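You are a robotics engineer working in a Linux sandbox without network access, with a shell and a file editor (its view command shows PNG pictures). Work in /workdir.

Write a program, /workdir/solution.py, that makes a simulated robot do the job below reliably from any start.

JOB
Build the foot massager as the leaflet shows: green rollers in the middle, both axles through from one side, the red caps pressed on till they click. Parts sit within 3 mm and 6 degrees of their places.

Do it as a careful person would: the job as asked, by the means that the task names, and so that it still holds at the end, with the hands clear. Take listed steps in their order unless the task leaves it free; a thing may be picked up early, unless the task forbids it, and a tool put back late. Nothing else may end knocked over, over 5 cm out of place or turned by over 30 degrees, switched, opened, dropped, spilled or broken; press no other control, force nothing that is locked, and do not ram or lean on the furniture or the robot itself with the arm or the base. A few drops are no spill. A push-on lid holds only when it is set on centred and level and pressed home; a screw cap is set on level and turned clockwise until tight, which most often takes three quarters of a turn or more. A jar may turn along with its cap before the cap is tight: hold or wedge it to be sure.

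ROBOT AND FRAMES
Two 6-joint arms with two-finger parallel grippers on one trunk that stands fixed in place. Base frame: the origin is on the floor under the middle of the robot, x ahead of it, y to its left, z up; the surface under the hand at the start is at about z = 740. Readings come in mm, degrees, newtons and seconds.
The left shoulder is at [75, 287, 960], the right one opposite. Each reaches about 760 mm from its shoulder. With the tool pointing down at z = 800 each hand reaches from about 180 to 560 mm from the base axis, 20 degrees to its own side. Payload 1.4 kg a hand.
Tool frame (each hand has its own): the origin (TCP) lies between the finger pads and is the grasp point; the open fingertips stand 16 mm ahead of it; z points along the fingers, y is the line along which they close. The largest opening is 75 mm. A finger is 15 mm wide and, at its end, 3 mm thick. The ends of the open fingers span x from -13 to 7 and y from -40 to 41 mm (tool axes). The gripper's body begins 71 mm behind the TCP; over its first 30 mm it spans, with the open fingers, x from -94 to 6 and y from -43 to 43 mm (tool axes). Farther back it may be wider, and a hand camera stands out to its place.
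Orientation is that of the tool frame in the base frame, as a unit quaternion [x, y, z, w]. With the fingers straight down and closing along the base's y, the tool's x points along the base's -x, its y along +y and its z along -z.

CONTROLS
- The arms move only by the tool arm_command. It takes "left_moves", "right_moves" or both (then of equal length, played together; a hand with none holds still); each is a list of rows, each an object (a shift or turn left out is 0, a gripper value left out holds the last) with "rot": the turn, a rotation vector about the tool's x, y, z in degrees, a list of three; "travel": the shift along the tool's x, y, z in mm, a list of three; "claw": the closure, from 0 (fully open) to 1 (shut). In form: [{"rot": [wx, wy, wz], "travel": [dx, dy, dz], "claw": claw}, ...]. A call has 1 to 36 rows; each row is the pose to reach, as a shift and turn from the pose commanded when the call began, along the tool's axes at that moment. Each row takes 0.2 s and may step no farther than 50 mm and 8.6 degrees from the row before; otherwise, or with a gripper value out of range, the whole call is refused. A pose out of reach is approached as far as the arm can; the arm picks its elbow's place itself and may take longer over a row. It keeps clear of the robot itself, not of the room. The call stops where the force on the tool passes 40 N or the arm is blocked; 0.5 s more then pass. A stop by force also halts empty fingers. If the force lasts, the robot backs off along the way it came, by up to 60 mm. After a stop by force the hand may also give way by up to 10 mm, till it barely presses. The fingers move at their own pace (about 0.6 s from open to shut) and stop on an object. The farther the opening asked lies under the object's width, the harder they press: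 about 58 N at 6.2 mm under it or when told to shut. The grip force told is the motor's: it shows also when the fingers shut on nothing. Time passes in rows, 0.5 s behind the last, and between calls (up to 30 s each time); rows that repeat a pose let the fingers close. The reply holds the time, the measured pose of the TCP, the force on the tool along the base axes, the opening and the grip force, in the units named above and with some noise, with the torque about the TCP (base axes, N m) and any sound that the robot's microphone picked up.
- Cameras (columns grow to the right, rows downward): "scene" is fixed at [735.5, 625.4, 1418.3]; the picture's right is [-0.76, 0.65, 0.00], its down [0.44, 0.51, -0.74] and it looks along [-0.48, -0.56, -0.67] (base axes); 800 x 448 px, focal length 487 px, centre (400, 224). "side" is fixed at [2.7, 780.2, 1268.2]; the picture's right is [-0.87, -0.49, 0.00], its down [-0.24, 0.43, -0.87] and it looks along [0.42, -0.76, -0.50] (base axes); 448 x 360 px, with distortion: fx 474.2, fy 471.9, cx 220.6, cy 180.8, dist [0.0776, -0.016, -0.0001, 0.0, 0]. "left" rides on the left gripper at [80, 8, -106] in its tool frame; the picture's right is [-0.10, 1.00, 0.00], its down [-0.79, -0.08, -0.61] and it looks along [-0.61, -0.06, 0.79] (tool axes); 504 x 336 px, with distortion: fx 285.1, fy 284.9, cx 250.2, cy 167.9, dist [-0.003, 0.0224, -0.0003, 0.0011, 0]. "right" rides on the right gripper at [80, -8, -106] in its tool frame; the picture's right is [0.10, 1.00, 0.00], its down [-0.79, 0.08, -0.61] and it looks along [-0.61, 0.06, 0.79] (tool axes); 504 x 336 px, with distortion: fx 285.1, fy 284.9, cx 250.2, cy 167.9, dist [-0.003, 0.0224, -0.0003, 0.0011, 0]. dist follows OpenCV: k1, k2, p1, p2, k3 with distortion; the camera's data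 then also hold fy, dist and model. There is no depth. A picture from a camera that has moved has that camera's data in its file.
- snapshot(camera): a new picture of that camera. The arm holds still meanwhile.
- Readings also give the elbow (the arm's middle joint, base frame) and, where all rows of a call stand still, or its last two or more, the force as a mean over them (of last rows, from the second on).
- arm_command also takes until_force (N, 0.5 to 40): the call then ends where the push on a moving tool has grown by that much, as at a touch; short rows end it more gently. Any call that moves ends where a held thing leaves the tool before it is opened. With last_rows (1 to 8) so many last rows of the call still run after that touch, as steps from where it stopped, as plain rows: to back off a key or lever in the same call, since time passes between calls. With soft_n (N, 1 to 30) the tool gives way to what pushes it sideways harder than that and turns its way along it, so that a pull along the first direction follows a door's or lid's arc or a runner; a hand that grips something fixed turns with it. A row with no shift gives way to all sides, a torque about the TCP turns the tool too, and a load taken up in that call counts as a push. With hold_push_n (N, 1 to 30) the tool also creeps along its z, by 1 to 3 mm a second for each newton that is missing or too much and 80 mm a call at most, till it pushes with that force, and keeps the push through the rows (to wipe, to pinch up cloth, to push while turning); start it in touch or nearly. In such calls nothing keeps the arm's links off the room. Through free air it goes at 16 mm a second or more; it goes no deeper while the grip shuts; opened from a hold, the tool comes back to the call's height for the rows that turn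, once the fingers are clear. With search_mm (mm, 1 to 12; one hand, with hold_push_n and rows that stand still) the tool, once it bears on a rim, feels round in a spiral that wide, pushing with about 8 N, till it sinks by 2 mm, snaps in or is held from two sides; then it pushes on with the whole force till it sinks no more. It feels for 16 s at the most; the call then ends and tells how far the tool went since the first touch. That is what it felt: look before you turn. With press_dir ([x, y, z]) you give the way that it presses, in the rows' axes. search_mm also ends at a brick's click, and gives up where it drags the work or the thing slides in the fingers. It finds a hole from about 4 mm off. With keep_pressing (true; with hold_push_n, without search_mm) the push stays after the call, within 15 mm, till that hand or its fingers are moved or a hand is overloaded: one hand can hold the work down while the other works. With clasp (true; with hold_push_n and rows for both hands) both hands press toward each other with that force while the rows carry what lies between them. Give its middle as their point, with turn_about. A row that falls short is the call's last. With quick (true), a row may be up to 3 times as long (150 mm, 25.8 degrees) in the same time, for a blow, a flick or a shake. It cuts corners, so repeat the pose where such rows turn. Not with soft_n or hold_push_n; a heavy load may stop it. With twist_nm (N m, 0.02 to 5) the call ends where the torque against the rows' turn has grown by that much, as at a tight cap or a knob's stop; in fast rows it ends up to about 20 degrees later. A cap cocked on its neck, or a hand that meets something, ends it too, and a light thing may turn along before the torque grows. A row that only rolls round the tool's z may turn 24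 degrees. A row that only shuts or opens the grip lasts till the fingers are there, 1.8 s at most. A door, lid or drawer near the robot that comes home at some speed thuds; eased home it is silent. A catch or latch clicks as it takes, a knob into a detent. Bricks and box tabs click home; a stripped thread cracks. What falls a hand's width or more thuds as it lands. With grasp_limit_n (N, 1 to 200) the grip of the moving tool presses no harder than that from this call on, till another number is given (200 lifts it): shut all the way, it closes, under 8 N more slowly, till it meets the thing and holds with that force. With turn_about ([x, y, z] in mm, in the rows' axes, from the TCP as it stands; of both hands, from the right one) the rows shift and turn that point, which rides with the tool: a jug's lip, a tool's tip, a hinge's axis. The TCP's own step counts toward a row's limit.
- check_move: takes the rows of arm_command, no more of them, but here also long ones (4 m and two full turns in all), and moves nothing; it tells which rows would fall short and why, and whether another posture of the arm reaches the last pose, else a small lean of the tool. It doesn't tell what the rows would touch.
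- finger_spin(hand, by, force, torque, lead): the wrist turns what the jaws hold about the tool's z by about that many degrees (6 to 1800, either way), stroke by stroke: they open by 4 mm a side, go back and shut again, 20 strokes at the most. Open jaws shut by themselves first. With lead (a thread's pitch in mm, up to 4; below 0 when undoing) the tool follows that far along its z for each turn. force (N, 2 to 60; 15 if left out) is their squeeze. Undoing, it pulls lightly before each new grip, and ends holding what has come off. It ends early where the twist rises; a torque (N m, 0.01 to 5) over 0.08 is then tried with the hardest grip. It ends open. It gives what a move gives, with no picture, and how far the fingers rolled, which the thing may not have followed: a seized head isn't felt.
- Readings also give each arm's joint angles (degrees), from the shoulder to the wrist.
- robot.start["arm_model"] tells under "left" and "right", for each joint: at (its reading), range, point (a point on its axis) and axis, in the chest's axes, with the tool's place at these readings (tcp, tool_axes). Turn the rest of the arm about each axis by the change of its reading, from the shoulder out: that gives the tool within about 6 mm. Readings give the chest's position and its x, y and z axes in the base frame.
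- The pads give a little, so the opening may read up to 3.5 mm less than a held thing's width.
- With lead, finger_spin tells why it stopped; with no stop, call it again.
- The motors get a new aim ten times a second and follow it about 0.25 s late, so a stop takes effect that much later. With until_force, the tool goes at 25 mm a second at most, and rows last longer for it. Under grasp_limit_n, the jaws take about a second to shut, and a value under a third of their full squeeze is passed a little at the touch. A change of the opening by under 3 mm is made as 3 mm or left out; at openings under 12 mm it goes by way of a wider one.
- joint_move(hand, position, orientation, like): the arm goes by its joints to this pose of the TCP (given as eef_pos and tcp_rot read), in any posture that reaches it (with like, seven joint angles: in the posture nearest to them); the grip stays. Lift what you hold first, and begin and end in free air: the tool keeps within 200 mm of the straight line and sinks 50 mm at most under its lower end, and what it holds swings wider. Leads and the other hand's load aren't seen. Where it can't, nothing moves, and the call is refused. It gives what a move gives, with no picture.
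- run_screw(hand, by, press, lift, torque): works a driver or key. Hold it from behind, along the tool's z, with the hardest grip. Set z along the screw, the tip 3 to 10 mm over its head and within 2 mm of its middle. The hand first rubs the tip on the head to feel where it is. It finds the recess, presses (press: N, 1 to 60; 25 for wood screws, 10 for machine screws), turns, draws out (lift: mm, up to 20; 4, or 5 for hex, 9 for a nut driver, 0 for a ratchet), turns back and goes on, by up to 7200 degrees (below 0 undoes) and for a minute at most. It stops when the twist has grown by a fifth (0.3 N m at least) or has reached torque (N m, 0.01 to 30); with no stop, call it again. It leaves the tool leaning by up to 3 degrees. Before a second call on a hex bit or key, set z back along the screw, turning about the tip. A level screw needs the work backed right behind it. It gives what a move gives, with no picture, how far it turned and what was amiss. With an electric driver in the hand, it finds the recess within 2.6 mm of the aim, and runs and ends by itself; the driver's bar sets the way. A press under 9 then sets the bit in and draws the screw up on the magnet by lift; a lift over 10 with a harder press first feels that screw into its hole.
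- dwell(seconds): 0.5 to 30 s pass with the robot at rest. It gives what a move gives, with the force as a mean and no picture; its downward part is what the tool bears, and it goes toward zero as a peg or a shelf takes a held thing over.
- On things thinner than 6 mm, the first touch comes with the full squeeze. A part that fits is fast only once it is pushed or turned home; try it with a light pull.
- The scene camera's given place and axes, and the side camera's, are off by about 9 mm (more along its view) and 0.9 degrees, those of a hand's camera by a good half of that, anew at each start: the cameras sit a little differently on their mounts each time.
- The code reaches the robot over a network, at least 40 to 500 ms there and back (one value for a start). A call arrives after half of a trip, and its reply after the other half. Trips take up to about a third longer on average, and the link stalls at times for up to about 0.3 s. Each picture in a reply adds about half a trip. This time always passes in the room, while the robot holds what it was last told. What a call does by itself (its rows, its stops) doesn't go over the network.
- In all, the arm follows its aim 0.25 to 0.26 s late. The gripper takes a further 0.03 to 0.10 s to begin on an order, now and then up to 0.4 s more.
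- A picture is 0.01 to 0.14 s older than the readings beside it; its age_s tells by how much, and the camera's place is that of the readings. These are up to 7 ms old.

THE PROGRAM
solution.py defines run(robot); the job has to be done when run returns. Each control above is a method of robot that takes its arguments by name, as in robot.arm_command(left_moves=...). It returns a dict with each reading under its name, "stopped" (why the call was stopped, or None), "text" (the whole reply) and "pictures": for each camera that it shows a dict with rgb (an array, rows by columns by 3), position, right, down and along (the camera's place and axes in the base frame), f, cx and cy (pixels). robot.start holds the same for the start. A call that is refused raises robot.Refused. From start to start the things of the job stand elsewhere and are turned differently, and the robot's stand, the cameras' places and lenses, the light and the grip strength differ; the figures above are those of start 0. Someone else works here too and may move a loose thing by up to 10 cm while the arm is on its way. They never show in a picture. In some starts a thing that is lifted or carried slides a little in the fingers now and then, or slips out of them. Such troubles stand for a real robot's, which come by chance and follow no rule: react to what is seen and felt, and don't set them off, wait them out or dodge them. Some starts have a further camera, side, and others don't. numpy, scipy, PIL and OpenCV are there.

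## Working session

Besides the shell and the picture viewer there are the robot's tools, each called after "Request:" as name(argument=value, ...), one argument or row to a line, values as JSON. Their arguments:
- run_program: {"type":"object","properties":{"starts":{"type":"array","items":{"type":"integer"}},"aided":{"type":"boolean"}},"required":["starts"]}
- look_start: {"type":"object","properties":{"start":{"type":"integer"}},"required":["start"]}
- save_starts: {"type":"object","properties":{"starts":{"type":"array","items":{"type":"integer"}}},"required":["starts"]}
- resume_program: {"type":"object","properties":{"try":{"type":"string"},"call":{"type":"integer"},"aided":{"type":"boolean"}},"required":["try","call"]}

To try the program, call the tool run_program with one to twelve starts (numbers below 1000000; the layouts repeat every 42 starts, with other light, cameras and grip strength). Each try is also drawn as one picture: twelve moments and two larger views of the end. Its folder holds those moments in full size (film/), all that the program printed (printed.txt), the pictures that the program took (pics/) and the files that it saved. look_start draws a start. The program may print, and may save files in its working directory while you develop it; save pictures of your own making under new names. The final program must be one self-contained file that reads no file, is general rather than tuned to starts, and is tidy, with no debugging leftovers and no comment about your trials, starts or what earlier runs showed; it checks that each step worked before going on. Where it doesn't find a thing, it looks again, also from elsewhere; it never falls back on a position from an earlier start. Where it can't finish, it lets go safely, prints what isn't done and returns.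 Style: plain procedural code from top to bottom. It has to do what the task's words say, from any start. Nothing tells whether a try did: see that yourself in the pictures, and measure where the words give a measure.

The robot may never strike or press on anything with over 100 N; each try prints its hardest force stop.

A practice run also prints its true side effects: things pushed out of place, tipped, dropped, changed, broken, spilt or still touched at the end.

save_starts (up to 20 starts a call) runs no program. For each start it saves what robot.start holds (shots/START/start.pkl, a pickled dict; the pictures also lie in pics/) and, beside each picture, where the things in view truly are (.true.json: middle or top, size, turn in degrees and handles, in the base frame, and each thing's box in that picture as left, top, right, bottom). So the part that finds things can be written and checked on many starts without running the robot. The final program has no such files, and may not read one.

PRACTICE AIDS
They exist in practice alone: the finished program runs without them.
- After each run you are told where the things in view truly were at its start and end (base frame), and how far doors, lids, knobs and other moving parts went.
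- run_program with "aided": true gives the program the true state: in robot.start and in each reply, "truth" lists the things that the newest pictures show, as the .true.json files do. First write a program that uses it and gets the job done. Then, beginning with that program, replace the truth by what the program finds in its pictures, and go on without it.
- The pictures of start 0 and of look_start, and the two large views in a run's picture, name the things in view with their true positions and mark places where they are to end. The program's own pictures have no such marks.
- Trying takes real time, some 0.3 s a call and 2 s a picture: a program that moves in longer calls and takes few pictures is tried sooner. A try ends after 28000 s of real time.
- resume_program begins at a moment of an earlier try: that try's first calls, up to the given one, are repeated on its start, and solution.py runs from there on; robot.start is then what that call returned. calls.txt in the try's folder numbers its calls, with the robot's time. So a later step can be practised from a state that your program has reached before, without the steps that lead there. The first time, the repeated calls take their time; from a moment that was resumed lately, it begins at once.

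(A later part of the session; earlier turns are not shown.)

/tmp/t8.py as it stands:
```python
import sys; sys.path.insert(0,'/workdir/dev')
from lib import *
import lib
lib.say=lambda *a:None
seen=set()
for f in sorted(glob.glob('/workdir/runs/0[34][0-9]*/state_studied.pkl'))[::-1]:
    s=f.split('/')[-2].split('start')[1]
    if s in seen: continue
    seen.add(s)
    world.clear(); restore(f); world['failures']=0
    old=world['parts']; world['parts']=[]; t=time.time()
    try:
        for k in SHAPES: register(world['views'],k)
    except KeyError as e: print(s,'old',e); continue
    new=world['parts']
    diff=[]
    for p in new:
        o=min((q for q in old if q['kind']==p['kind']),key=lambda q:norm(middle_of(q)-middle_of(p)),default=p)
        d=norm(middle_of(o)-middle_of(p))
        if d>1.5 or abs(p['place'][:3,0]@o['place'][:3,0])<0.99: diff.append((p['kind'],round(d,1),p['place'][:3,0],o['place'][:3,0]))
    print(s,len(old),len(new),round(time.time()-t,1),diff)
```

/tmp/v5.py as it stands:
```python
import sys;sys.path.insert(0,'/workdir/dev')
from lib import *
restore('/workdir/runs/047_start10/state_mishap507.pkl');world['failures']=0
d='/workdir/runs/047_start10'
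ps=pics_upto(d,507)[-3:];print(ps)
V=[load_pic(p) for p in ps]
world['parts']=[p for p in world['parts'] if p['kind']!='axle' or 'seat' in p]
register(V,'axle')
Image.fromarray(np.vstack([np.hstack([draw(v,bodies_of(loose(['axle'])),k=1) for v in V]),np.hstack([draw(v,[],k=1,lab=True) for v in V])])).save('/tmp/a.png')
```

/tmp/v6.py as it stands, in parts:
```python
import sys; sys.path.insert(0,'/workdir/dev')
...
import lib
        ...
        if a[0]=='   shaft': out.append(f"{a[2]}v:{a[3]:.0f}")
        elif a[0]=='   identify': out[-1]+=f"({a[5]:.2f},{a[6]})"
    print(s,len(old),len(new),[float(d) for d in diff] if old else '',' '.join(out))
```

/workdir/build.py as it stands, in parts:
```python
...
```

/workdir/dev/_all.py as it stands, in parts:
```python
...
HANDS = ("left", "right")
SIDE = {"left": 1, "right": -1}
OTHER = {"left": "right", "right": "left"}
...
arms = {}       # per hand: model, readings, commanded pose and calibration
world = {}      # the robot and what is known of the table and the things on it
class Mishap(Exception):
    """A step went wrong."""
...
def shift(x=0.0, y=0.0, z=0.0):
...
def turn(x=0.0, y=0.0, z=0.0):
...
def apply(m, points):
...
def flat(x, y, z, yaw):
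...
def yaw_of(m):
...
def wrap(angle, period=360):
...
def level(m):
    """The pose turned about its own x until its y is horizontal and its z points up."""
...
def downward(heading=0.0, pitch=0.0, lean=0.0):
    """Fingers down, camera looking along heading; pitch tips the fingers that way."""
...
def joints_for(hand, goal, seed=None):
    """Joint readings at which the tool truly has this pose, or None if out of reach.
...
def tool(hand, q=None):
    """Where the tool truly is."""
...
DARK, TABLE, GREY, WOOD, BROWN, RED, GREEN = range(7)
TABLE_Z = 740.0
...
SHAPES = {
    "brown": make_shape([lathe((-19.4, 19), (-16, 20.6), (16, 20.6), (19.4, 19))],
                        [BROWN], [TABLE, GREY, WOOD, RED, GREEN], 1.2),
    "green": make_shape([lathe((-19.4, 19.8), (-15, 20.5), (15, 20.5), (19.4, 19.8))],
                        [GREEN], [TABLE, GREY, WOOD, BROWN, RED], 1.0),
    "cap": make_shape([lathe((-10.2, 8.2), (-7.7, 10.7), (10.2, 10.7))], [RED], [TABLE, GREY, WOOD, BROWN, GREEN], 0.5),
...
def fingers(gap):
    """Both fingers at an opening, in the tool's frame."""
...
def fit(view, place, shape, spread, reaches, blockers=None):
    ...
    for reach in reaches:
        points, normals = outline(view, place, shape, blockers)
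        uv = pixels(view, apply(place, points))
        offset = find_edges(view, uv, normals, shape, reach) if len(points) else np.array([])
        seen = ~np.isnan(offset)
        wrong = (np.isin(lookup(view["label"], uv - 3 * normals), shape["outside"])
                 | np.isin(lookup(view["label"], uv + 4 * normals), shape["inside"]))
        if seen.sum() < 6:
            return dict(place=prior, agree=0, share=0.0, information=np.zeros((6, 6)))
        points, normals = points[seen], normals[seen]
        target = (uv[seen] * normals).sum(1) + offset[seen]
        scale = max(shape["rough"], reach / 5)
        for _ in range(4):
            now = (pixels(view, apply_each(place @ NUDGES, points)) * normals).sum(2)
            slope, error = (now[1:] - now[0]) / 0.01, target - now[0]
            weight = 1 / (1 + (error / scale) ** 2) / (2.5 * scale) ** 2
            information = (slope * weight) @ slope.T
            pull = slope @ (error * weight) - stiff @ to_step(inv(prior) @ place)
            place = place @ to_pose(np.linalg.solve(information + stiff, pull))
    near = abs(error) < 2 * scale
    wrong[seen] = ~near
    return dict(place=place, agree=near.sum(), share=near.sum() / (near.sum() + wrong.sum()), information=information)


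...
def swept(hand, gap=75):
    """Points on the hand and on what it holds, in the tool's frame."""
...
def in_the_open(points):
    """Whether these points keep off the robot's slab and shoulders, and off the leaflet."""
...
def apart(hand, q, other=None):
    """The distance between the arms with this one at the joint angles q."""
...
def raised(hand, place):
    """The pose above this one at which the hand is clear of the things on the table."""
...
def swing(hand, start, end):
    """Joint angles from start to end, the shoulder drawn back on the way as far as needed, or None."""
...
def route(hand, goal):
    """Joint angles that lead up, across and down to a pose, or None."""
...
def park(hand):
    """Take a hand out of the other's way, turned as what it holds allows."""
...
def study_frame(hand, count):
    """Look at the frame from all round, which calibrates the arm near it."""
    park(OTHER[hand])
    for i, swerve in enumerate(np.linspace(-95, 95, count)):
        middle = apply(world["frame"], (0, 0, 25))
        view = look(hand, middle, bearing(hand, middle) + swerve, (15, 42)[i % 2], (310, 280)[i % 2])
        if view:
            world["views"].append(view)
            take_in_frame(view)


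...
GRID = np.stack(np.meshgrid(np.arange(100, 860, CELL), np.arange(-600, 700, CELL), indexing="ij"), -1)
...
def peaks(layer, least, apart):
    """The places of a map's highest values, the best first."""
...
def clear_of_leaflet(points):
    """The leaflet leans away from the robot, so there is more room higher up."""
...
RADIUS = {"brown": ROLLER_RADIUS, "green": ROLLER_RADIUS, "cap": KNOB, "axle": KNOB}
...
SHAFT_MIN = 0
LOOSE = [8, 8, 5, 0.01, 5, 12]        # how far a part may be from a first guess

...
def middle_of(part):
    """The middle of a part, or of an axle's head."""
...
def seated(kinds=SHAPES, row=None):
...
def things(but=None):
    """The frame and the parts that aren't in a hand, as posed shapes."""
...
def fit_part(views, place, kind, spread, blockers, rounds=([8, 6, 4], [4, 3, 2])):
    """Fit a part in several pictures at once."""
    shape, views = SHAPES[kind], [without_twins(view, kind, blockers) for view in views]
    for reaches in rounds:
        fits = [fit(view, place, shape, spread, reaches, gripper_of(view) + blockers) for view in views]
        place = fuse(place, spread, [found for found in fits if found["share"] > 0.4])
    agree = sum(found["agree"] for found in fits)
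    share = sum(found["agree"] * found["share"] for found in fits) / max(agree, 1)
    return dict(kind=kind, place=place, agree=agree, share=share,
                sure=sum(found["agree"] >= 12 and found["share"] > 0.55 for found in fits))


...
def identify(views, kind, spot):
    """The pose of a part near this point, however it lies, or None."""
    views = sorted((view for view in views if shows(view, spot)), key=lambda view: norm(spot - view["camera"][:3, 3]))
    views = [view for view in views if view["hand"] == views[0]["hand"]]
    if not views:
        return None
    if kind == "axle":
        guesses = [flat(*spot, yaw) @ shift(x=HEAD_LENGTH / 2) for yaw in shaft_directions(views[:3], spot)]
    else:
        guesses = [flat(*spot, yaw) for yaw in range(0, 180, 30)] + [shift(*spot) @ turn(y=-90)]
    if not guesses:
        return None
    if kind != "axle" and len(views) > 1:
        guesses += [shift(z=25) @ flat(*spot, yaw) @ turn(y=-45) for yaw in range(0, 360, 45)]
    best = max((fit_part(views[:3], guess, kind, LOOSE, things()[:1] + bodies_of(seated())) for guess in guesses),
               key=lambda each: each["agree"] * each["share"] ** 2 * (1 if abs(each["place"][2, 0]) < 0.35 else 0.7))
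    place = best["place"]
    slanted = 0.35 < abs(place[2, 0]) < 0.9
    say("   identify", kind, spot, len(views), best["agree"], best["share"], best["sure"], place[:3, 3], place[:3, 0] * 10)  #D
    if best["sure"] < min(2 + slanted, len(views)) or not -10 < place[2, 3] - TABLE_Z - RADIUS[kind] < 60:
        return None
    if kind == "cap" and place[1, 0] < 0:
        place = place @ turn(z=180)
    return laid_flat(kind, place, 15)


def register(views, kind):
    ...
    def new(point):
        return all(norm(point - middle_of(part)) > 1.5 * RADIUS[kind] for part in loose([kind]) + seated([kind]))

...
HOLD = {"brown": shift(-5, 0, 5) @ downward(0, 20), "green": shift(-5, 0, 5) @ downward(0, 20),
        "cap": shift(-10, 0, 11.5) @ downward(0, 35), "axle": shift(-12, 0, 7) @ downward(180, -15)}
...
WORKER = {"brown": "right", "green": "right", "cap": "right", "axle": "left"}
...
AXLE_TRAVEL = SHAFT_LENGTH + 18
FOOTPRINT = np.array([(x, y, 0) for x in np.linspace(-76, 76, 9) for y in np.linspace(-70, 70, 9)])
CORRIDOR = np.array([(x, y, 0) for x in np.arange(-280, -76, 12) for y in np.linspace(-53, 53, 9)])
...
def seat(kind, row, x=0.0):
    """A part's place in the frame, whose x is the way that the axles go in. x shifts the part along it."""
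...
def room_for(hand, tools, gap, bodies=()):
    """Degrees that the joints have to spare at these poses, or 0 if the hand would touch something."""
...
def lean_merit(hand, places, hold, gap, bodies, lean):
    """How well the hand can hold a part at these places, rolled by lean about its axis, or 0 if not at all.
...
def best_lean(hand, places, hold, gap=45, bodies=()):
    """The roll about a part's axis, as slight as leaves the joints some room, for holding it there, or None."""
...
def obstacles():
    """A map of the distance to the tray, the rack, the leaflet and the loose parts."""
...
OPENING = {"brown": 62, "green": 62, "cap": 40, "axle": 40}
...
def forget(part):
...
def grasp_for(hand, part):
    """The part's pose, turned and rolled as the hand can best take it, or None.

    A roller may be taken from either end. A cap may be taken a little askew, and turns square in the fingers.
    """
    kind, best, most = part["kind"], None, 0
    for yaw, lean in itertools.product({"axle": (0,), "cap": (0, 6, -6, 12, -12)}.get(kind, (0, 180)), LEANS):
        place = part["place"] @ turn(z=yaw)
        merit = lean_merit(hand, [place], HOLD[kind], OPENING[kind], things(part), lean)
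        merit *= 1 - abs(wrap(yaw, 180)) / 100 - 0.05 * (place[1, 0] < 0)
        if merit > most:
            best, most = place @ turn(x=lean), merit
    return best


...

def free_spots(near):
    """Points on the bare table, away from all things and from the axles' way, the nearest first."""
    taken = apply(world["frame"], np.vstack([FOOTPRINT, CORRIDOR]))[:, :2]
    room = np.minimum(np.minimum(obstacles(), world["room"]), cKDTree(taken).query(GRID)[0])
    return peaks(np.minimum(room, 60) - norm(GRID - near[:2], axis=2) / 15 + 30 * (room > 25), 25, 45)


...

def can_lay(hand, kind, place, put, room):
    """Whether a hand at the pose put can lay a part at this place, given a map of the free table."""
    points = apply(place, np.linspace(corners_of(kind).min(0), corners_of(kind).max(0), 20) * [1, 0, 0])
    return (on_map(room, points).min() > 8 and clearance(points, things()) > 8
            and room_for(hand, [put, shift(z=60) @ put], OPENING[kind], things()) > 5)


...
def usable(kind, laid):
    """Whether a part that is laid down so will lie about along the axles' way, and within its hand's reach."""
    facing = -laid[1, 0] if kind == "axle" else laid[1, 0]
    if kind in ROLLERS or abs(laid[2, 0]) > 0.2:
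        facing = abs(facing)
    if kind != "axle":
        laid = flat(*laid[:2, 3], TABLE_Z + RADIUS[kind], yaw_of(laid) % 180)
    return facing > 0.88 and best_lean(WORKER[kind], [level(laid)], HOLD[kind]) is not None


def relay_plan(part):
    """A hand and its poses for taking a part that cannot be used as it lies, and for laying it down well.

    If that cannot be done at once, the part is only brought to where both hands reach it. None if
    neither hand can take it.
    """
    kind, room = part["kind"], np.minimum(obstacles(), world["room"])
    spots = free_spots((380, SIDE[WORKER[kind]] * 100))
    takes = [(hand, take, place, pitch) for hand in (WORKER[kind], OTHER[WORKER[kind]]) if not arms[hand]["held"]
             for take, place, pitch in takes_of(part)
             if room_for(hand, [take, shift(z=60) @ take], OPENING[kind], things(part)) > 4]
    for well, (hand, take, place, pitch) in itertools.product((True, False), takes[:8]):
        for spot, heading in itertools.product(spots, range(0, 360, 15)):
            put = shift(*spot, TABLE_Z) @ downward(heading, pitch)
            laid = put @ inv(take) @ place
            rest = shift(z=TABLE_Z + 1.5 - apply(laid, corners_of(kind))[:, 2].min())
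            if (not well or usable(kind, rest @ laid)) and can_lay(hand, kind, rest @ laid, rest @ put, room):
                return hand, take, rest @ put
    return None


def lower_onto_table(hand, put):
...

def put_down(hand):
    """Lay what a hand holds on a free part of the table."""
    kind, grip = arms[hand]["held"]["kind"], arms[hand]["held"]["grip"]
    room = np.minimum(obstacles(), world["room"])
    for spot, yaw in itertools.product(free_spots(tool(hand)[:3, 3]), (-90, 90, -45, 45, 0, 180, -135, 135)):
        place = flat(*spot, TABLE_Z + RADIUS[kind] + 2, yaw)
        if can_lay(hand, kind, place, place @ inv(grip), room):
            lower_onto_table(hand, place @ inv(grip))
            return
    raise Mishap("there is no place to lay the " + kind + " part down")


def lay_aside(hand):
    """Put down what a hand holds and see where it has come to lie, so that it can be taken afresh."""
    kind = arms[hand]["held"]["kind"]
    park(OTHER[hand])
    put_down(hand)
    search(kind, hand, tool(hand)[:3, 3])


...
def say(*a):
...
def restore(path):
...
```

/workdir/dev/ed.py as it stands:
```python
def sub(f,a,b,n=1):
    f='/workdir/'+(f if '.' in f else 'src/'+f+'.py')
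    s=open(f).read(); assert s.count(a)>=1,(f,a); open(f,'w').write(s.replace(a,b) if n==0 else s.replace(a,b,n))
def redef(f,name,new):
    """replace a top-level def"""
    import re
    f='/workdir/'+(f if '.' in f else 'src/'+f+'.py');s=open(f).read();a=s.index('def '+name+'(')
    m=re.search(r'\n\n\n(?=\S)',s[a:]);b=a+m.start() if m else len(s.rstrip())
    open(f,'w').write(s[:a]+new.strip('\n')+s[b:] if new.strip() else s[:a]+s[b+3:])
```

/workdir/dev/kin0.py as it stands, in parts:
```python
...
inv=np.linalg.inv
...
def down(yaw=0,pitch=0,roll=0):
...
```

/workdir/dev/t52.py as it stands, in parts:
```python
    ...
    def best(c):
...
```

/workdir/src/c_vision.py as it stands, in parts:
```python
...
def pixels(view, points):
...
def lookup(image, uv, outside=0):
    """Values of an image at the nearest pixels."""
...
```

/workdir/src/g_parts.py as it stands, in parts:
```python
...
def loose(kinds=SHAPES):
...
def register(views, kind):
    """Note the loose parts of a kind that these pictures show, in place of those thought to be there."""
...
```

```bash
cd /workdir && python3 - <<'E'
import sys;sys.path.insert(0,'dev')
from ed import *
sub('c_vision','''return dict(place=prior, agree=0, share=0.0, information=np.zeros((6, 6)))''','''return dict(place=prior, agree=0, share=0.0, lopsided=0.0, information=np.zeros((6, 6)))''')
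sub('c_vision','''    return dict(place=place, agree=near.sum(), share=near.sum() / (near.sum() + wrong.sum()), information=information)''','''    return dict(place=place, agree=near.sum(), share=near.sum() / (near.sum() + wrong.sum()),
                lopsided=norm(normals[near].sum(0)), information=information)''')
sub('g_parts','''    return dict(kind=kind, place=place, agree=agree, share=share,
''','''    return dict(kind=kind, place=place, agree=agree, share=share,
                lopsided=sum(found["lopsided"] for found in fits) / max(agree, 1),
''')
sub('g_parts','''place[:3, 3], place[:3, 0] * 10)  #D''','''place[:3, 3], place[:3, 0] * 10, best["lopsided"])  #D''')
E
python3 /tmp/v5.py | grep ident; sed -i 's/{a\[6\]})"/{a[6]},L{a[9]:.2f})"/' /tmp/v6.py; python3 /tmp/v6.py
```

```text
[507 896s]    identify axle [556. 268. 758.] 3 291 0.99 3 [557.18 259.88 752.2 ] [-0.13 -9.99 -0.43] 0.03
[507 896s]    identify axle [296.  96. 758.] 1 8 0.07 0 [304.79 100.77 758.  ] [8.79 4.77 0.  ] 0.00
[507 896s]    identify axle [296.  56. 758.] 1 4 0.04 0 [302.09  63.93 758.  ] [6.09 7.93 0.  ] 0.50
[507 896s]    identify axle [292.  76. 758.] 1 8 0.07 0 [300.53  81.22 758.  ] [8.53 5.22 0.  ] 0.25
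[507 896s]    identify axle [296.  16. 758.] 1 0 0.00 0 [305.03  11.69 758.  ] [ 9.03 -4.31  0.  ] 0.00
[507 896s]    identify axle [296. 244. 758.] 1 11 0.08 0 [305.66 246.59 758.  ] [9.66 2.59 0.  ] 0.09
[507 896s]    identify axle [296.  36. 758.] 1 5 0.05 0 [301.45  44.39 758.  ] [5.45 8.39 0.  ] 0.62
[507 896s]    identify axle [296. 176. 758.] 1 20 0.19 0 [305.95 174.95 758.  ] [ 9.95 -1.05  0.  ] 0.30
[507 896s]    identify axle [296. 196. 758.] 1 12 0.11 0 [305.51 192.91 758.  ] [ 9.51 -3.09  0.  ] 0.15
[507 896s]    identify axle [296. 224. 758.] 1 9 0.07 0 [305.14 219.93 758.  ] [ 9.14 -4.07  0.  ] 0.11
[507 896s]    identify axle [296. 156. 758.] 1 22 0.21 0 [305.99 156.52 758.  ] [9.99 0.52 0.  ] 0.55
[507 896s]    identify axle [296. 136. 758.] 1 16 0.15 0 [305.78 138.08 758.  ] [9.78 2.08 0.  ] 0.13
94 2 2 [0.0, 0.2] 3v:43(0.93,3,L0.19) 3v:57(0.97,3,L0.03)
5 2 2 [0.0, 0.0] 1v:26(0.97,1,L0.03) 2v:38(0.90,2,L0.08)
35 2 2 [0.0, 0.1] 3v:48(0.95,3,L0.05) 3v:65(0.97,3,L0.03)
23 2 2 [0.0, 0.0] 3v:39(0.95,3,L0.05) 3v:61(0.96,3,L0.02)
17 3 3 [0.0, 0.0, 0.6] 3v:62(0.98,3,L0.03) 1v:28(0.97,1,L0.01) 2v:20(0.67,2,L0.06) 1v:22(0.78,1,L0.04) 1v:15(0.79,1,L0.02)
10 2 2 [0.0, 0.0] 3v:46(0.95,3,L0.04) 3v:59(0.95,3,L0.03)
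92 2 2 [0.0, 0.0] 3v:72(0.96,3,L0.02) 3v:49(0.96,3,L0.04)
90 2 2 [0.0, 0.0] 2v:52(0.96,2,L0.04) 3v:50(0.96,3,L0.03)
136 2 2 [0.2, 1.8] 3v:57(0.94,3,L0.03) 3v:37(0.93,3,L0.06) 1v:13(0.36,0,L0.19) 1v:18(0.26,0,L0.78)
60 2 2 [0.0, 0.0] 2v:47(0.96,2,L0.06) 3v:40(0.96,3,L0.03)
56 2 2 [0.0, 0.0] 3v:41(0.94,3,L0.08) 3v:59(0.96,3,L0.03) 3v:8(0.08,0,L0.24)
49 2 2 [0.0, 0.0] 3v:72(0.98,3,L0.02) 3v:38(0.84,3,L0.17)
45 2 2 [0.0, 0.0] 3v:60(0.98,3,L0.02) 3v:33(0.84,3,L0.18)
44 2 2 [0.0, 0.0] 2v:43(0.94,2,L0.02) 2v:54(0.96,2,L0.02)
43 2 2 [0.0, 0.1] 3v:40(0.94,3,L0.08) 2v:7(0.88,2,L0.12)
42 3 2 [0.1, 0.0] 3v:61(0.96,3,L0.02) 3v:24(0.92,3,L0.14) 1v:8(0.14,0,L0.18) 1v:2(0.06,0,L0.33)
41 2 2 [0.0, 0.4] 3v:49(0.94,3,L0.05) 3v:64(0.97,3,L0.02)
40 3 3 [0.0, 0.0, 2.0] 3v:53(0.95,3,L0.07) 1v:28(0.98,1,L0.02) 2v:4(0.10,0,L0.31) 1v:15(0.71,1,L0.03)
39 2 2 [0.0, 0.0] 2v:54(0.97,2,L0.03) 3v:44(0.95,3,L0.03)
38 2 2 [0.0, 0.0] 2v:45(0.97,2,L0.02) 1v:10(0.44,0,L0.45) 3v:46(0.87,3,L0.15)
26 2 2 [0.1, 0.0] 1v:24(0.94,1,L0.02) 1v:25(0.98,1,L0.01)
36 3 2 [0.0, 0.0] 1v:27(0.96,1,L0.02) 3v:54(0.97,3,L0.04)
34 2 2 [0.1, 3.2] 2v:56(0.97,2,L0.01) 2v:35(0.93,2,L0.07)
32 2 2 [0.0, 0.0] 1v:23(0.98,1,L0.01) 1v:25(0.97,1,L0.02)
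31 0 2  1v:28(0.97,1,L0.02) 2v:34(0.83,2,L0.18)
29 2 2 [0.0, 0.0] 1v:28(0.97,1,L0.02) 1v:22(0.74,1,L0.26)
22 2 2 [0.0, 0.0] 1v:26(0.97,1,L0.01) 1v:23(0.96,1,L0.03)
19 2 2 [0.0, 0.0] 2v:54(0.95,2,L0.02) 3v:35(0.96,3,L0.02)
16 2 2 [0.1, 0.0] 3v:44(0.95,3,L0.02) 3v:66(0.97,3,L0.01)
37 2 2 [0.0, 0.0] 2v:29(0.97,2,L0.03) 1v:28(0.98,1,L0.02)
24 2 2 [0.0, 0.0] 1v:6(0.18,0,L0.60) 1v:0 1v:23(0.95,1,L0.01) 1v:28(0.97,1,L0.01)
13 2 2 [0.0, 0.0] 3v:57(0.92,3,L0.06) 3v:60(0.98,3,L0.04) 1v:4(0.06,0,L0.12)
12 2 2 [0.0, 0.0] 3v:60(0.92,3,L0.05) 3v:57(0.97,3,L0.04)
9 2 2 [0.0, 0.0] 2v:41(0.96,2,L0.06) 1v:21(0.97,1,L0.01)
8 2 2 [0.0, 0.1] 3v:37(0.95,3,L0.04) 3v:64(0.96,3,L0.04) 1v:19(0.41,0,L0.96) 1v:16(0.28,0,L0.90) 1v:27(0.41,0,L0.81)
6 2 2 [0.0, 0.3] 3v:42(0.95,3,L0.04) 2v:49(0.96,2,L0.05)
4 2 2 [0.0, 0.0] 3v:32(0.80,3,L0.19) 3v:71(0.96,3,L0.02)
15 2 2 [0.1, 0.0] 3v:46(0.94,3,L0.04) 1v:22(0.95,1,L0.02)
28 2 2 [0.8, 0.2] 2v:53(0.96,2,L0.02) 3v:29(0.95,3,L0.05)
21 2 2 [0.3, 0.0] 3v:31(0.95,3,L0.05) 2v:51(0.97,2,L0.01)
11 2 2 [0.0, 0.0] 3v:52(0.96,3,L0.04) 3v:65(0.96,3,L0.03)
```

```bash
cd /workdir && cp /tmp/src_bak6/c_vision.py src/c_vision.py && cp /tmp/src_bak6/g_parts.py src/g_parts.py && python3 - <<'E'
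import sys;sys.path.insert(0,'dev')
from ed import *
redef('g_parts','shaft_directions','''
def shaft_directions(views, head):
    """The two likeliest directions of a shaft from this head: a grey streak with other colours on both sides."""
    yaws = np.arange(0, 360, 1.5)
    line = [(x, y, 0) for y in (0, 10, -10) for x in range(20, 170, 5)]
    points = np.array([apply(flat(*head, yaw), line) for yaw in yaws])
    score = np.zeros(len(yaws))
    for view in views:
        grey = cv2.dilate(np.isin(view["label"], (GREY, DARK)).astype(np.uint8), np.ones((3, 3)))
        grey = lookup(grey, pixels(view, points), 1).reshape(len(yaws), 3, -1)
        score += (grey[:, 0] * (1 - grey[:, 1:].max(1))).sum(1)
    best = yaws[score.argmax()]
    return best, yaws[np.where(abs(wrap(yaws - best)) > 6, score, -1).argmax()]
''')
E
cat > /tmp/v7.py <<'E'
import sys; sys.path.insert(0,'/workdir/dev')
from lib import *
for f in ('047_start17','040_start40','042_start40'):
    f='/workdir/runs/'+f+'/state_studied.pkl'
    if not os.path.exists(f): continue
    world.clear(); restore(f); world['failures']=0
    world['parts']=[p for p in world['parts'] if p['kind']!='axle']
    register(world['views'],'axle')
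    print([(p['place'][:3,3],round(yaw_of(p['place']))) for p in loose(['axle'])])
E
python3 /tmp/v7.py
```

```text
[48 100s]    identify axle [356. 508. 758.] 3 315 0.98 3 [355.35 498.72 758.14] [  0.08 -10.    -0.01]
[48 100s]    identify axle [300. 508. 758.] 1 113 0.97 1 [300.21 498.16 757.73] [  0.04 -10.    -0.01]
[48 100s]    identify axle [340. 540. 758.] 2 156 0.67 2 [356.73 521.07 753.83] [  0.02 -10.     0.06]
[48 100s]    identify axle [292. 524. 758.] 1 92 0.78 1 [299.63 510.39 758.45] [  0.04 -10.     0.02]
[48 100s]    identify axle [308. 492. 758.] 1 92 0.79 1 [300.65 483.99 756.27] [  0.08 -10.    -0.02]
[(array([355.35, 498.72, 758.14]), -90), (array([300.21, 498.16, 757.73]), -90), (array([356.73, 521.07, 753.83]), -90)]
[48 109s]    identify axle [368. 456. 758.] 4 323 0.95 3 [367.14 444.16 758.94] [ -0.05 -10.    -0.04]
[48 109s]    identify axle [312. 456. 758.] 1 117 0.98 1 [312.87 444.71 757.33] [ -0.05 -10.    -0.03]
[48 109s]    identify axle [204. 200. 758.] 2 18 0.10 0 [210.49 207.6  758.  ] [6.49 7.6  0.  ]
[48 109s]    identify axle [300. 484. 758.] 1 86 0.71 1 [311.51 468.42 759.9 ] [ -0.11 -10.     0.1 ]
[(array([367.14, 444.16, 758.94]), -90), (array([312.87, 444.71, 757.33]), -90), (array([311.51, 468.42, 759.9 ]), -91)]
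```

```bash
cd /workdir && python3 - <<'E'
import sys;sys.path.insert(0,'dev')
from ed import *
sub('g_parts','''        return all(norm(point - middle_of(part)) > 1.5 * RADIUS[kind] for part in loose([kind]) + seated([kind]))''',
'''        return all(norm(point - middle_of(part)) > APART[kind] for part in loose([kind]) + seated([kind]))''')
sub('g_parts','''LOOSE = [''','''APART = {"brown": 33, "green": 33, "cap": 16.5, "axle": 30}     # anything nearer is the same part, or its shadow
LOOSE = [''')
sub('i_handling','''    A roller may be taken from either end. A cap may be taken a little askew, and turns square in the fingers.
    """
    kind, best, most = part["kind"], None, 0
''','''    A roller may be taken from either end. A cap may be taken a little askew, and turns square in the fingers.
    The fingertips may brush the table.
    """
    kind, best, most = part["kind"], None, 0
    lift = shift(z=max(0, TABLE_Z + RADIUS[kind] + 2 - part["place"][2, 3]))
''')
sub('i_handling','''merit = lean_merit(hand, [place], HOLD[kind]''','''merit = lean_merit(hand, [lift @ place], HOLD[kind]''')
sub('i_handling','''def can_lay(hand, kind, place, put, room):''','''def approach(hand, place):
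    """The poses at which a hand begins and ends its way down."""
    return [shift(z=8) @ raised(hand, place), place]


def can_lay(hand, kind, place, put, room):''')
sub('i_handling','room_for(hand, [put, shift(z=60) @ put], OPENING','room_for(hand, approach(hand, put), OPENING')
sub('i_handling','room_for(hand, [take, shift(z=60) @ take], OPENING','room_for(hand, approach(hand, take), OPENING')
redef('i_handling','free_spots','''
def free_spots(kind):
    """Points on the bare table, away from all things and from the axles' way, those handy for this kind first."""
    taken = apply(world["frame"], np.vstack([FOOTPRINT, CORRIDOR]))[:, :2]
    room = np.minimum(np.minimum(obstacles(), world["room"]), cKDTree(taken).query(GRID)[0])
    handy = (380, SIDE[WORKER[kind]] * 100)
    return peaks(np.minimum(room, 60) - norm(GRID - handy, axis=2) / 15 + 30 * (room > 25), 25, 45)
''')
sub('i_handling','free_spots((380, SIDE[WORKER[kind]] * 100))','free_spots(kind)')
redef('i_handling','put_down','''
def put_down(hand):
    """Lay what a hand holds on a free part of the table, if possible so that it can be used from there."""
    kind, grip = arms[hand]["held"]["kind"], arms[hand]["held"]["grip"]
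    room, yaws = np.minimum(obstacles(), world["room"]), (-90, 90, -70, 70, -110, 110, -45, 45, 0, 180, -135, 135)
    for well, spot, yaw in itertools.product((True, False), free_spots(kind), yaws):
        place = flat(*spot, TABLE_Z + RADIUS[kind] + 2, yaw)
        if (not well or usable(kind, place)) and can_lay(hand, kind, place, place @ inv(grip), room):
            say("put down", kind, well, spot, yaw)  #D
            lower_onto_table(hand, place @ inv(grip))
            return
    raise Mishap("there is no place to lay the " + kind + " part down")
''')
E
grep -n "free_spots" src/*.py; cat > /tmp/v8.py <<'E'
import sys; sys.path.insert(0,'/workdir/dev')
from lib import *
import lib
log=[]
lib.say=lambda *a:log.append(a)
lib.lower_onto_table=lambda hand,put:log.append(('put',put))
seen=set()
for f in sorted(glob.glob('/workdir/runs/0[34][0-9]*/state_placed.pkl'))[::-1]:
    s=int(f.split('/')[-2].split('start')[1])%42
    if s in seen: continue
    seen.add(s)
    out=[]
    for kind,droop in (('axle',0),('axle',8),('axle',18),('green',0),('cap',0)):
        world.clear(); restore(f); world['failures']=0; log.clear()
        hand=WORKER[kind];grip=inv(HOLD[kind]);grip=turn(y=droop*np.sign(grip[1,1]))@grip
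        part=loose([kind])[-1];forget(part)
        arms[hand]['held']=dict(kind=kind,shape=SHAPES[kind],grip=grip);t=time.time()
        try:
            put_down(hand);_,_,well,spot,yaw=log[0];put=log[1][1]
            ok=route(hand,shift(z=20)@put) is not None
            arms[hand]['held']=None
            p=dict(kind=kind,place=flat(*spot,TABLE_Z+RADIUS[kind]-2,yaw)@turn(y=2.5*(kind=='axle')));world['parts'].append(p)
            g=grasp_for(hand,p) is not None
            out.append(f"{kind[0]}{droop}:{'W' if well else 'u'}({spot[0]:.0f},{spot[1]:.0f},{yaw}){'' if ok else ' NOROUTE'}{'' if g else ' NOGRASP'+(' relay' if relay_plan(p) else ' NORELAY')}")
        except Mishap as e: out.append(f"{kind[0]}{droop}:FAIL")
    print(s,' '.join(out),flush=True)
E
python3 /tmp/v8.py
```

```text
src/i_handling.py:109:def free_spots(kind):
src/i_handling.py:164:    spots = free_spots(kind)
src/i_handling.py:188:    for well, spot, yaw in itertools.product((True, False), free_spots(kind), yaws):
10 a0:W(376,100,-110) NOROUTE a8:W(376,100,-110) NOROUTE a18:W(376,100,-110) NOROUTE g0:W(344,-168,90) c0:W(344,-168,90)
5 a0:W(488,208,-90) NOROUTE a8:W(488,208,-90) NOROUTE a18:W(488,208,-90) NOROUTE g0:W(236,-116,90) c0:W(236,-116,90)
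35 a0:W(356,124,-110) NOROUTE a8:W(356,124,-110) NOROUTE a18:W(356,124,-110) NOROUTE g0:W(356,-148,90) c0:W(356,-148,90)
23 a0:W(360,100,-90) NOROUTE a8:W(360,100,-90) NOROUTE a18:W(360,100,-90) NOROUTE g0:W(352,-112,90) c0:W(352,-112,90)
17 a0:W(536,136,-90) NOROUTE a8:W(536,136,-90) NOROUTE a18:W(536,136,-90) NOROUTE g0:W(252,-60,90) c0:W(252,-60,90)
8 a0:W(272,68,-110) NOROUTE a8:W(272,68,-110) NOROUTE a18:W(272,68,-110) NOROUTE g0:W(480,-124,90) c0:W(480,-124,90)
6 a0:W(276,128,-90) NOROUTE a8:W(276,128,-90) NOROUTE a18:W(276,128,-90) NOROUTE g0:W(260,-68,90) c0:W(260,-68,90)
18 a0:W(272,124,-110) NOROUTE a8:W(272,124,-110) NOROUTE a18:W(272,124,-110) NOROUTE g0:W(468,-68,90) c0:W(468,-68,90)
14 a0:W(380,100,-90) NOROUTE a8:W(380,100,-90) NOROUTE a18:W(380,100,-90) NOROUTE g0:W(360,-172,90) c0:W(360,-172,90)
7 a0:W(316,120,-90) NOROUTE a8:W(316,120,-90) NOROUTE a18:W(316,120,-90) NOROUTE g0:W(308,-100,90) c0:W(308,-100,90)
3 a0:W(316,120,-90) NOROUTE a8:W(316,120,-90) NOROUTE a18:W(316,120,-90) NOROUTE g0:W(304,-76,90) c0:W(304,-76,90)
2 a0:W(252,136,-90) NOROUTE a8:W(252,136,-90) NOROUTE a18:W(252,136,-90) NOROUTE g0:W(260,-72,90) c0:W(260,-72,90)
1 a0:W(288,80,-110) NOROUTE a8:W(288,80,-110) NOROUTE a18:W(288,80,-110) NOROUTE g0:W(488,-124,90) c0:W(488,-124,90)
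0 a0:W(468,84,-90) NOROUTE a8:W(468,84,-90) NOROUTE a18:W(468,84,-90) NOROUTE g0:W(444,-68,90) c0:W(444,-68,110)
41 a0:W(360,112,-110) NOROUTE a8:W(360,112,-110) NOROUTE a18:W(360,112,-110) NOROUTE g0:W(356,-116,90) c0:W(356,-116,90)
40 a0:W(264,124,-90) NOROUTE a8:W(264,124,-90) NOROUTE a18:W(264,124,-90) NOROUTE g0:W(252,-64,90) c0:W(252,-64,90)
39 a0:W(284,112,-110) NOROUTE a8:W(284,112,-110) NOROUTE a18:W(284,112,-110) NOROUTE g0:W(488,-84,90) c0:W(488,-84,90)
38 a0:W(448,156,-90) NOROUTE a8:W(448,156,-90) NOROUTE a18:W(448,156,-90) NOROUTE g0:W(308,-84,90) c0:W(308,-84,90)
26 a0:W(476,112,-90) NOROUTE a8:W(476,112,-90) NOROUTE a18:W(476,112,-90) NOROUTE g0:W(448,28,90) c0:W(448,28,90)
36 a0:W(300,160,-110) NOROUTE a8:W(300,160,-110) NOROUTE a18:W(300,160,-110) NOROUTE g0:W(268,-100,90) c0:W(268,-100,90)
34 a0:W(248,64,-110) NOROUTE a8:W(248,64,-110) NOROUTE a18:W(248,64,-110) NOROUTE g0:W(248,-48,90) c0:W(248,-48,90)
32 a0:W(284,104,-110) NOROUTE a8:W(284,104,-90) NOROUTE NOGRASP relay a18:W(284,104,-90) NOROUTE NOGRASP relay g0:W(256,-24,90) c0:W(256,-24,90)Traceback (most recent call last):
  File "/tmp/v8.py", line 16, in <module>
    part=loose([kind])[-1];forget(part)
         ~~~~~~~~~~~~~^^^^
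IndexError: list index out of range
```

```bash
cd /workdir && python3 - <<'E'
import sys;sys.path.insert(0,'dev')
from ed import *
sub('i_handling','''    return facing > 0.88 and best_lean(WORKER[kind], [level(laid)], HOLD[kind]) is not None''','''    return facing > 0.88 and best_lean(WORKER[kind], [level(laid)], HOLD[kind], OPENING[kind], things()) is not None''')
s=open('/tmp/v8.py').read()
s=s.replace("        part=loose([kind])[-1];forget(part)\n","        if not loose([kind]): continue\n        part=loose([kind])[-1];forget(part)\n        for h in HANDS: arms[h]['q']=joints_for(h,shift(270,SIDE[h]*330,920)@downward(0))\n        arms[hand]['q']=joints_for(hand,raised(hand,world['frame']@seat(kind,-1,-AXLE_TRAVEL*(kind=='axle'))@HOLD[kind]))\n        if arms[hand]['q'] is None: arms[hand]['q']=joints_for(hand,shift(270,SIDE[hand]*330,920)@downward(0))\n")
open('/tmp/v8.py','w').write(s)
E
python3 /tmp/v8.py
```

```text
10 a0:W(376,100,-110) NOROUTE a8:W(376,100,-110) NOROUTE a18:W(376,100,-110) NOROUTE g0:W(344,-168,90) c0:W(344,-168,90)
5 a0:W(488,208,-90) a8:W(488,208,-90) a18:W(488,208,-90) g0:W(236,-116,90) c0:W(236,-116,90)
35 a0:W(356,124,-110) NOROUTE a8:W(356,124,-110) NOROUTE a18:W(356,124,-110) NOROUTE g0:W(356,-148,90) c0:W(356,-148,90)
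23 a0:W(360,100,-90) a8:W(360,100,-90) a18:W(360,100,-90) g0:W(352,-112,90) c0:W(352,-112,90)
17 a0:W(536,136,-90) a8:W(536,136,-90) a18:W(536,136,-90) g0:W(252,-60,90) c0:W(252,-60,90)
8 a0:W(272,68,-110) a8:W(272,68,-110) a18:W(272,68,-110) g0:W(480,-124,90) c0:W(480,-124,90)
6 a0:W(276,128,-90) a8:W(276,128,-90) a18:W(276,128,-90) g0:W(260,-68,90) c0:W(260,-68,90)
18 a0:W(272,124,-110) a8:W(272,124,-110) a18:W(272,124,-110) g0:W(468,-68,90) c0:W(468,-68,90)
14 a0:W(380,100,-90) a8:W(380,100,-90) a18:W(380,100,-90) g0:W(360,-172,90) c0:W(360,-172,90)
7 a0:W(316,120,-90) a8:W(316,120,-90) a18:W(316,120,-90) g0:W(308,-100,90) c0:W(308,-100,90)
3 a0:W(316,120,-90) a8:W(316,120,-90) a18:W(316,120,-90) g0:W(304,-76,90) c0:W(304,-76,90)
2 a0:W(252,136,-90) a8:W(252,136,-90) a18:W(252,136,-90) g0:W(260,-72,90) c0:W(260,-72,90)
1 a0:W(288,80,-110) a8:W(288,80,-110) a18:W(288,80,-110) g0:W(488,-124,90) c0:W(488,-124,90)
0 a0:W(468,84,-90) a8:W(468,84,-90) a18:W(468,84,-90) g0:W(444,-68,90) c0:W(444,-68,110)
41 a0:W(360,112,-110) a8:W(360,112,-110) a18:W(360,112,-110) g0:W(356,-116,90) c0:W(356,-116,90)
40 a0:W(264,124,-90) a8:W(264,124,-90) a18:W(264,124,-90) g0:W(252,-64,90) c0:W(252,-64,90)
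39 a0:W(284,112,-110) a8:W(284,112,-110) a18:W(284,112,-110) g0:W(488,-84,90) c0:W(488,-84,90)
38 a0:W(448,156,-90) a8:W(448,156,-90) a18:W(448,156,-90) g0:W(308,-84,90) c0:W(308,-84,90)
26 a0:W(476,112,-90) a8:W(476,112,-90) a18:W(476,112,-90) g0:W(448,28,90) c0:W(448,28,90)
36 a0:W(300,160,-110) a8:W(300,160,-110) a18:W(300,160,-110) g0:W(268,-100,90) c0:W(268,-100,90)
34 a0:W(248,64,-110) a8:W(248,64,-110) a18:W(248,64,-110) g0:W(248,-48,90) c0:W(248,-48,90)
32 a0:W(284,104,-110) a8:W(284,104,-90) NOGRASP relay a18:W(284,104,-90) NOGRASP relay g0:W(256,-24,90) c0:W(256,-24,90)
31 g0:W(296,-100,90) c0:W(296,-100,90)
29 a0:W(440,172,-90) a8:W(440,172,-90) a18:W(440,172,-90) g0:W(312,-100,90) c0:W(312,-100,90)
22 a0:W(464,264,-70) a8:W(464,264,-70) a18:W(464,264,-70) g0:W(360,-100,90) c0:W(360,-100,90)
19 a0:W(268,72,-110) a8:W(268,72,-110) a18:W(268,72,-110) g0:W(264,-152,90) c0:W(264,-152,90)
16 a0:W(484,120,-90) a8:W(484,120,-90) a18:W(484,120,-90) g0:W(364,-112,90) c0:W(364,-112,90)
37 a0:W(260,156,-90) a8:W(260,156,-90) a18:W(260,156,-90) g0:W(244,-88,90) c0:W(244,-88,90)
24 a0:W(480,80,-90) a8:W(480,80,-90) a18:W(480,80,-90) g0:W(464,20,90) c0:W(464,20,110)
13 a0:W(372,196,-110) NOROUTE a8:W(372,196,-110) NOROUTE a18:W(372,196,-110) NOROUTE g0:W(344,-100,90) c0:W(344,-100,90)
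12 a0:W(372,200,-110) NOROUTE a8:W(372,200,-110) NOROUTE a18:W(372,200,-110) NOROUTE g0:W(348,-116,90) c0:W(348,-116,90)
9 a0:W(272,188,-110) a8:W(272,188,-110) a18:W(300,232,-110) g0:W(260,-100,90) c0:W(260,-100,90)
4 a0:W(320,100,-110) a8:W(320,100,-110) a18:W(320,100,-110) g0:W(304,-152,90) c0:W(304,-152,90)
15 a0:W(504,108,-90) a8:W(504,108,-90) a18:W(504,108,-90) g0:W(468,-20,90) c0:W(468,-20,90)
28 a0:W(272,116,-110) a8:W(272,116,-110) a18:W(272,116,-110) g0:W(484,-72,90) c0:W(484,-72,90)
21 a0:W(312,140,-110) a8:W(312,140,-110) a18:W(312,140,-110) g0:W(264,-116,90) c0:W(264,-116,90)
11 a0:W(380,100,-110) NOROUTE a8:W(380,100,-110) NOROUTE a18:W(380,100,-110) NOROUTE g0:W(352,-184,90) c0:W(352,-184,90)
```

```bash
cd /workdir && cat > /tmp/v9.py <<'E'
import sys; sys.path.insert(0,'/workdir/dev')
from lib import *
import lib
for f,spot in (('047_start10',(376,100)),('047_start35',(356,124))):
    world.clear(); restore(f'/workdir/runs/{f}/state_placed.pkl'); world['failures']=0
    kind='axle';hand='left';grip=inv(HOLD[kind])
    forget(loose([kind])[-1])
    arms[hand]['held']=dict(kind=kind,shape=SHAPES[kind],grip=grip)
    for h in HANDS: arms[h]['q']=joints_for(h,shift(270,SIDE[h]*330,920)@downward(0))
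    q=joints_for(hand,raised(hand,world['frame']@seat(kind,-1,-AXLE_TRAVEL)@HOLD[kind]));print(q)
    if q is not None: arms[hand]['q']=q
    put=flat(*spot,TABLE_Z+13,-110)@HOLD[kind];g=shift(z=20)@put
    over=raised(hand,g);end=joints_for(hand,over);print(arms[hand]['q'],end,apart(hand,end),swing(hand,arms[hand]['q'],end) is not None,route(hand,g) is not None)
    for sh in np.linspace(0,1,7):
        qq=arms[hand]['q']+(end-arms[hand]['q'])*sh;p=apply(tool(hand,qq),swept(hand));print(sh,p[:,2].min(),p[:,0].min(),in_the_open(p),clear_of_leaflet(p),apart(hand,qq))
E
python3 /tmp/v9.py
```

```text
None
[ -7.36  -1.02 119.75  61.28  88.62  -8.67] [ 16.61  30.11 104.51  45.95  73.57  85.2 ] 246.94523625784709 False False
0.0 865.1799433650025 97.60820667308406 False True 527.723741214722
0.16666666666666666 855.2048492616525 124.0608156560896 False True 506.0011917752702
0.3333333333333333 848.27211903567 155.97844105615602 False True 466.9582870228697
0.5 843.4853655075774 192.52899568063927 True True 414.2803922757021
0.6666666666666666 839.3561408198049 232.54874408873553 True True 348.8831434045073
0.8333333333333333 833.9856366597968 274.7032706841851 True True 291.52461973307356
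1.0 818.0002478742053 317.3184206339255 True True 246.94523625784709
None
[ -6.72  -0.74 119.66  63.21  90.28  -7.25] [ 14.21  26.09 111.25  46.02  75.2   83.47] 267.23286658305386 False False
0.0 865.1786587518266 97.6086154913192 False True 530.9078727361765
0.16666666666666666 854.0554375628415 119.2678092593656 False True 508.22900476776965
0.3333333333333333 846.3794443172436 146.7325913977866 False True 472.63562129817564
0.5 841.254998700277 179.37172009856852 True True 425.6836319316398
0.6666666666666666 837.2554964571411 216.2022172987032 True True 363.86350559445606
0.8333333333333333 832.587549076273 256.03367944376316 True True 309.89669314699034
1.0 818.0004388138289 297.3170645199839 True True 267.23286658305386
```

```bash
cd /workdir && python3 - <<'E'
import sys;sys.path.insert(0,'dev')
from ed import *
redef('i_handling','put_down','''
def put_down(hand):
    """Lay what a hand holds on a free part of the table, if possible so that it can be used from there."""
    park(OTHER[hand])
    kind, grip = arms[hand]["held"]["kind"], arms[hand]["held"]["grip"]
    room, yaws = np.minimum(obstacles(), world["room"]), (-90, 90, -70, 70, -110, 110, -45, 45, 0, 180, -135, 135)
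    for well, spot, yaw in itertools.product((True, False), free_spots(kind), yaws):
        place = flat(*spot, TABLE_Z + RADIUS[kind] + 2, yaw)
        put = place @ inv(grip)
        if (not well or usable(kind, place)) and can_lay(hand, kind, place, put, room) and route(hand, put):
            say("put down", kind, well, spot, yaw)  #D
            lower_onto_table(hand, put)
            return
    raise Mishap("there is no place to lay the " + kind + " part down")
''')
sub('i_handling','''    kind = arms[hand]["held"]["kind"]
    park(OTHER[hand])
    put_down(hand)
''','''    kind = arms[hand]["held"]["kind"]
    put_down(hand)
''')
sub('k_main','''                park(OTHER[hand])
                put_down(hand)''','''                put_down(hand)''')
s=open('/tmp/v8.py').read().replace("lib.say=","lib.park=lambda h:None\nlib.say=").replace("shift(270,SIDE[hand]*330,920)@downward(0))\n        arms[hand]['held']","shift(320,SIDE[hand]*400,940)@downward(SIDE[hand]*90))\n        arms[hand]['held']")
open('/tmp/v8.py','w').write(s)
E
python3 /tmp/v8.py | grep -e NO -e FAIL -e 'u(' ; python3 /tmp/t8.py | awk '$2!=$3 || $5!="[]"'; python3 build.py dev main=main_aside.py
```

```text
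32 a0:W(284,104,-110) a8:W(284,104,-90) NOGRASP relay a18:W(284,104,-90) NOGRASP relay g0:W(256,-24,90) c0:W(256,-24,90)
17 11 10 3.2 [('brown', np.float64(2.6), array([-0.2 ,  0.98,  0.  ]), array([0.02, 1.  , 0.  ]))]
10 10 10 3.1 [('brown', np.float64(1.0), array([-0.03,  1.  ,  0.  ]), array([0.13, 0.99, 0.  ]))]
90 10 10 3.1 [('green', np.float64(2.5), array([0.03, 1.  , 0.  ]), array([-0.04,  1.  ,  0.  ]))]
42 11 10 3.1 []
41 10 10 3.3 [('brown', np.float64(1.6), array([-0.12,  0.99,  0.  ]), array([-0.02,  1.  ,  0.  ]))]
40 11 10 3.6 []
36 11 10 4.2 [('brown', np.float64(2.2), array([0.02, 1.  , 0.  ]), array([0.03, 1.  , 0.  ]))]
31 8 10 4.4 []
22 10 10 4.1 [('brown', np.float64(2.6), array([0.03, 1.  , 0.  ]), array([-0.1 ,  0.99,  0.  ]))]
15 10 10 3.4 [('brown', np.float64(2.5), array([-0.02,  1.  ,  0.  ]), array([-0.1,  1. ,  0. ]))]
28 10 10 3.6 [('brown', np.float64(3.2), array([-0.11,  0.99,  0.  ]), array([-0.,  1.,  0.]))]
11 10 10 3.8 [('green', np.float64(0.0), array([0.39, 0.92, 0.  ]), array([ 0.38,  0.89, -0.25]))]
2414 lines
```

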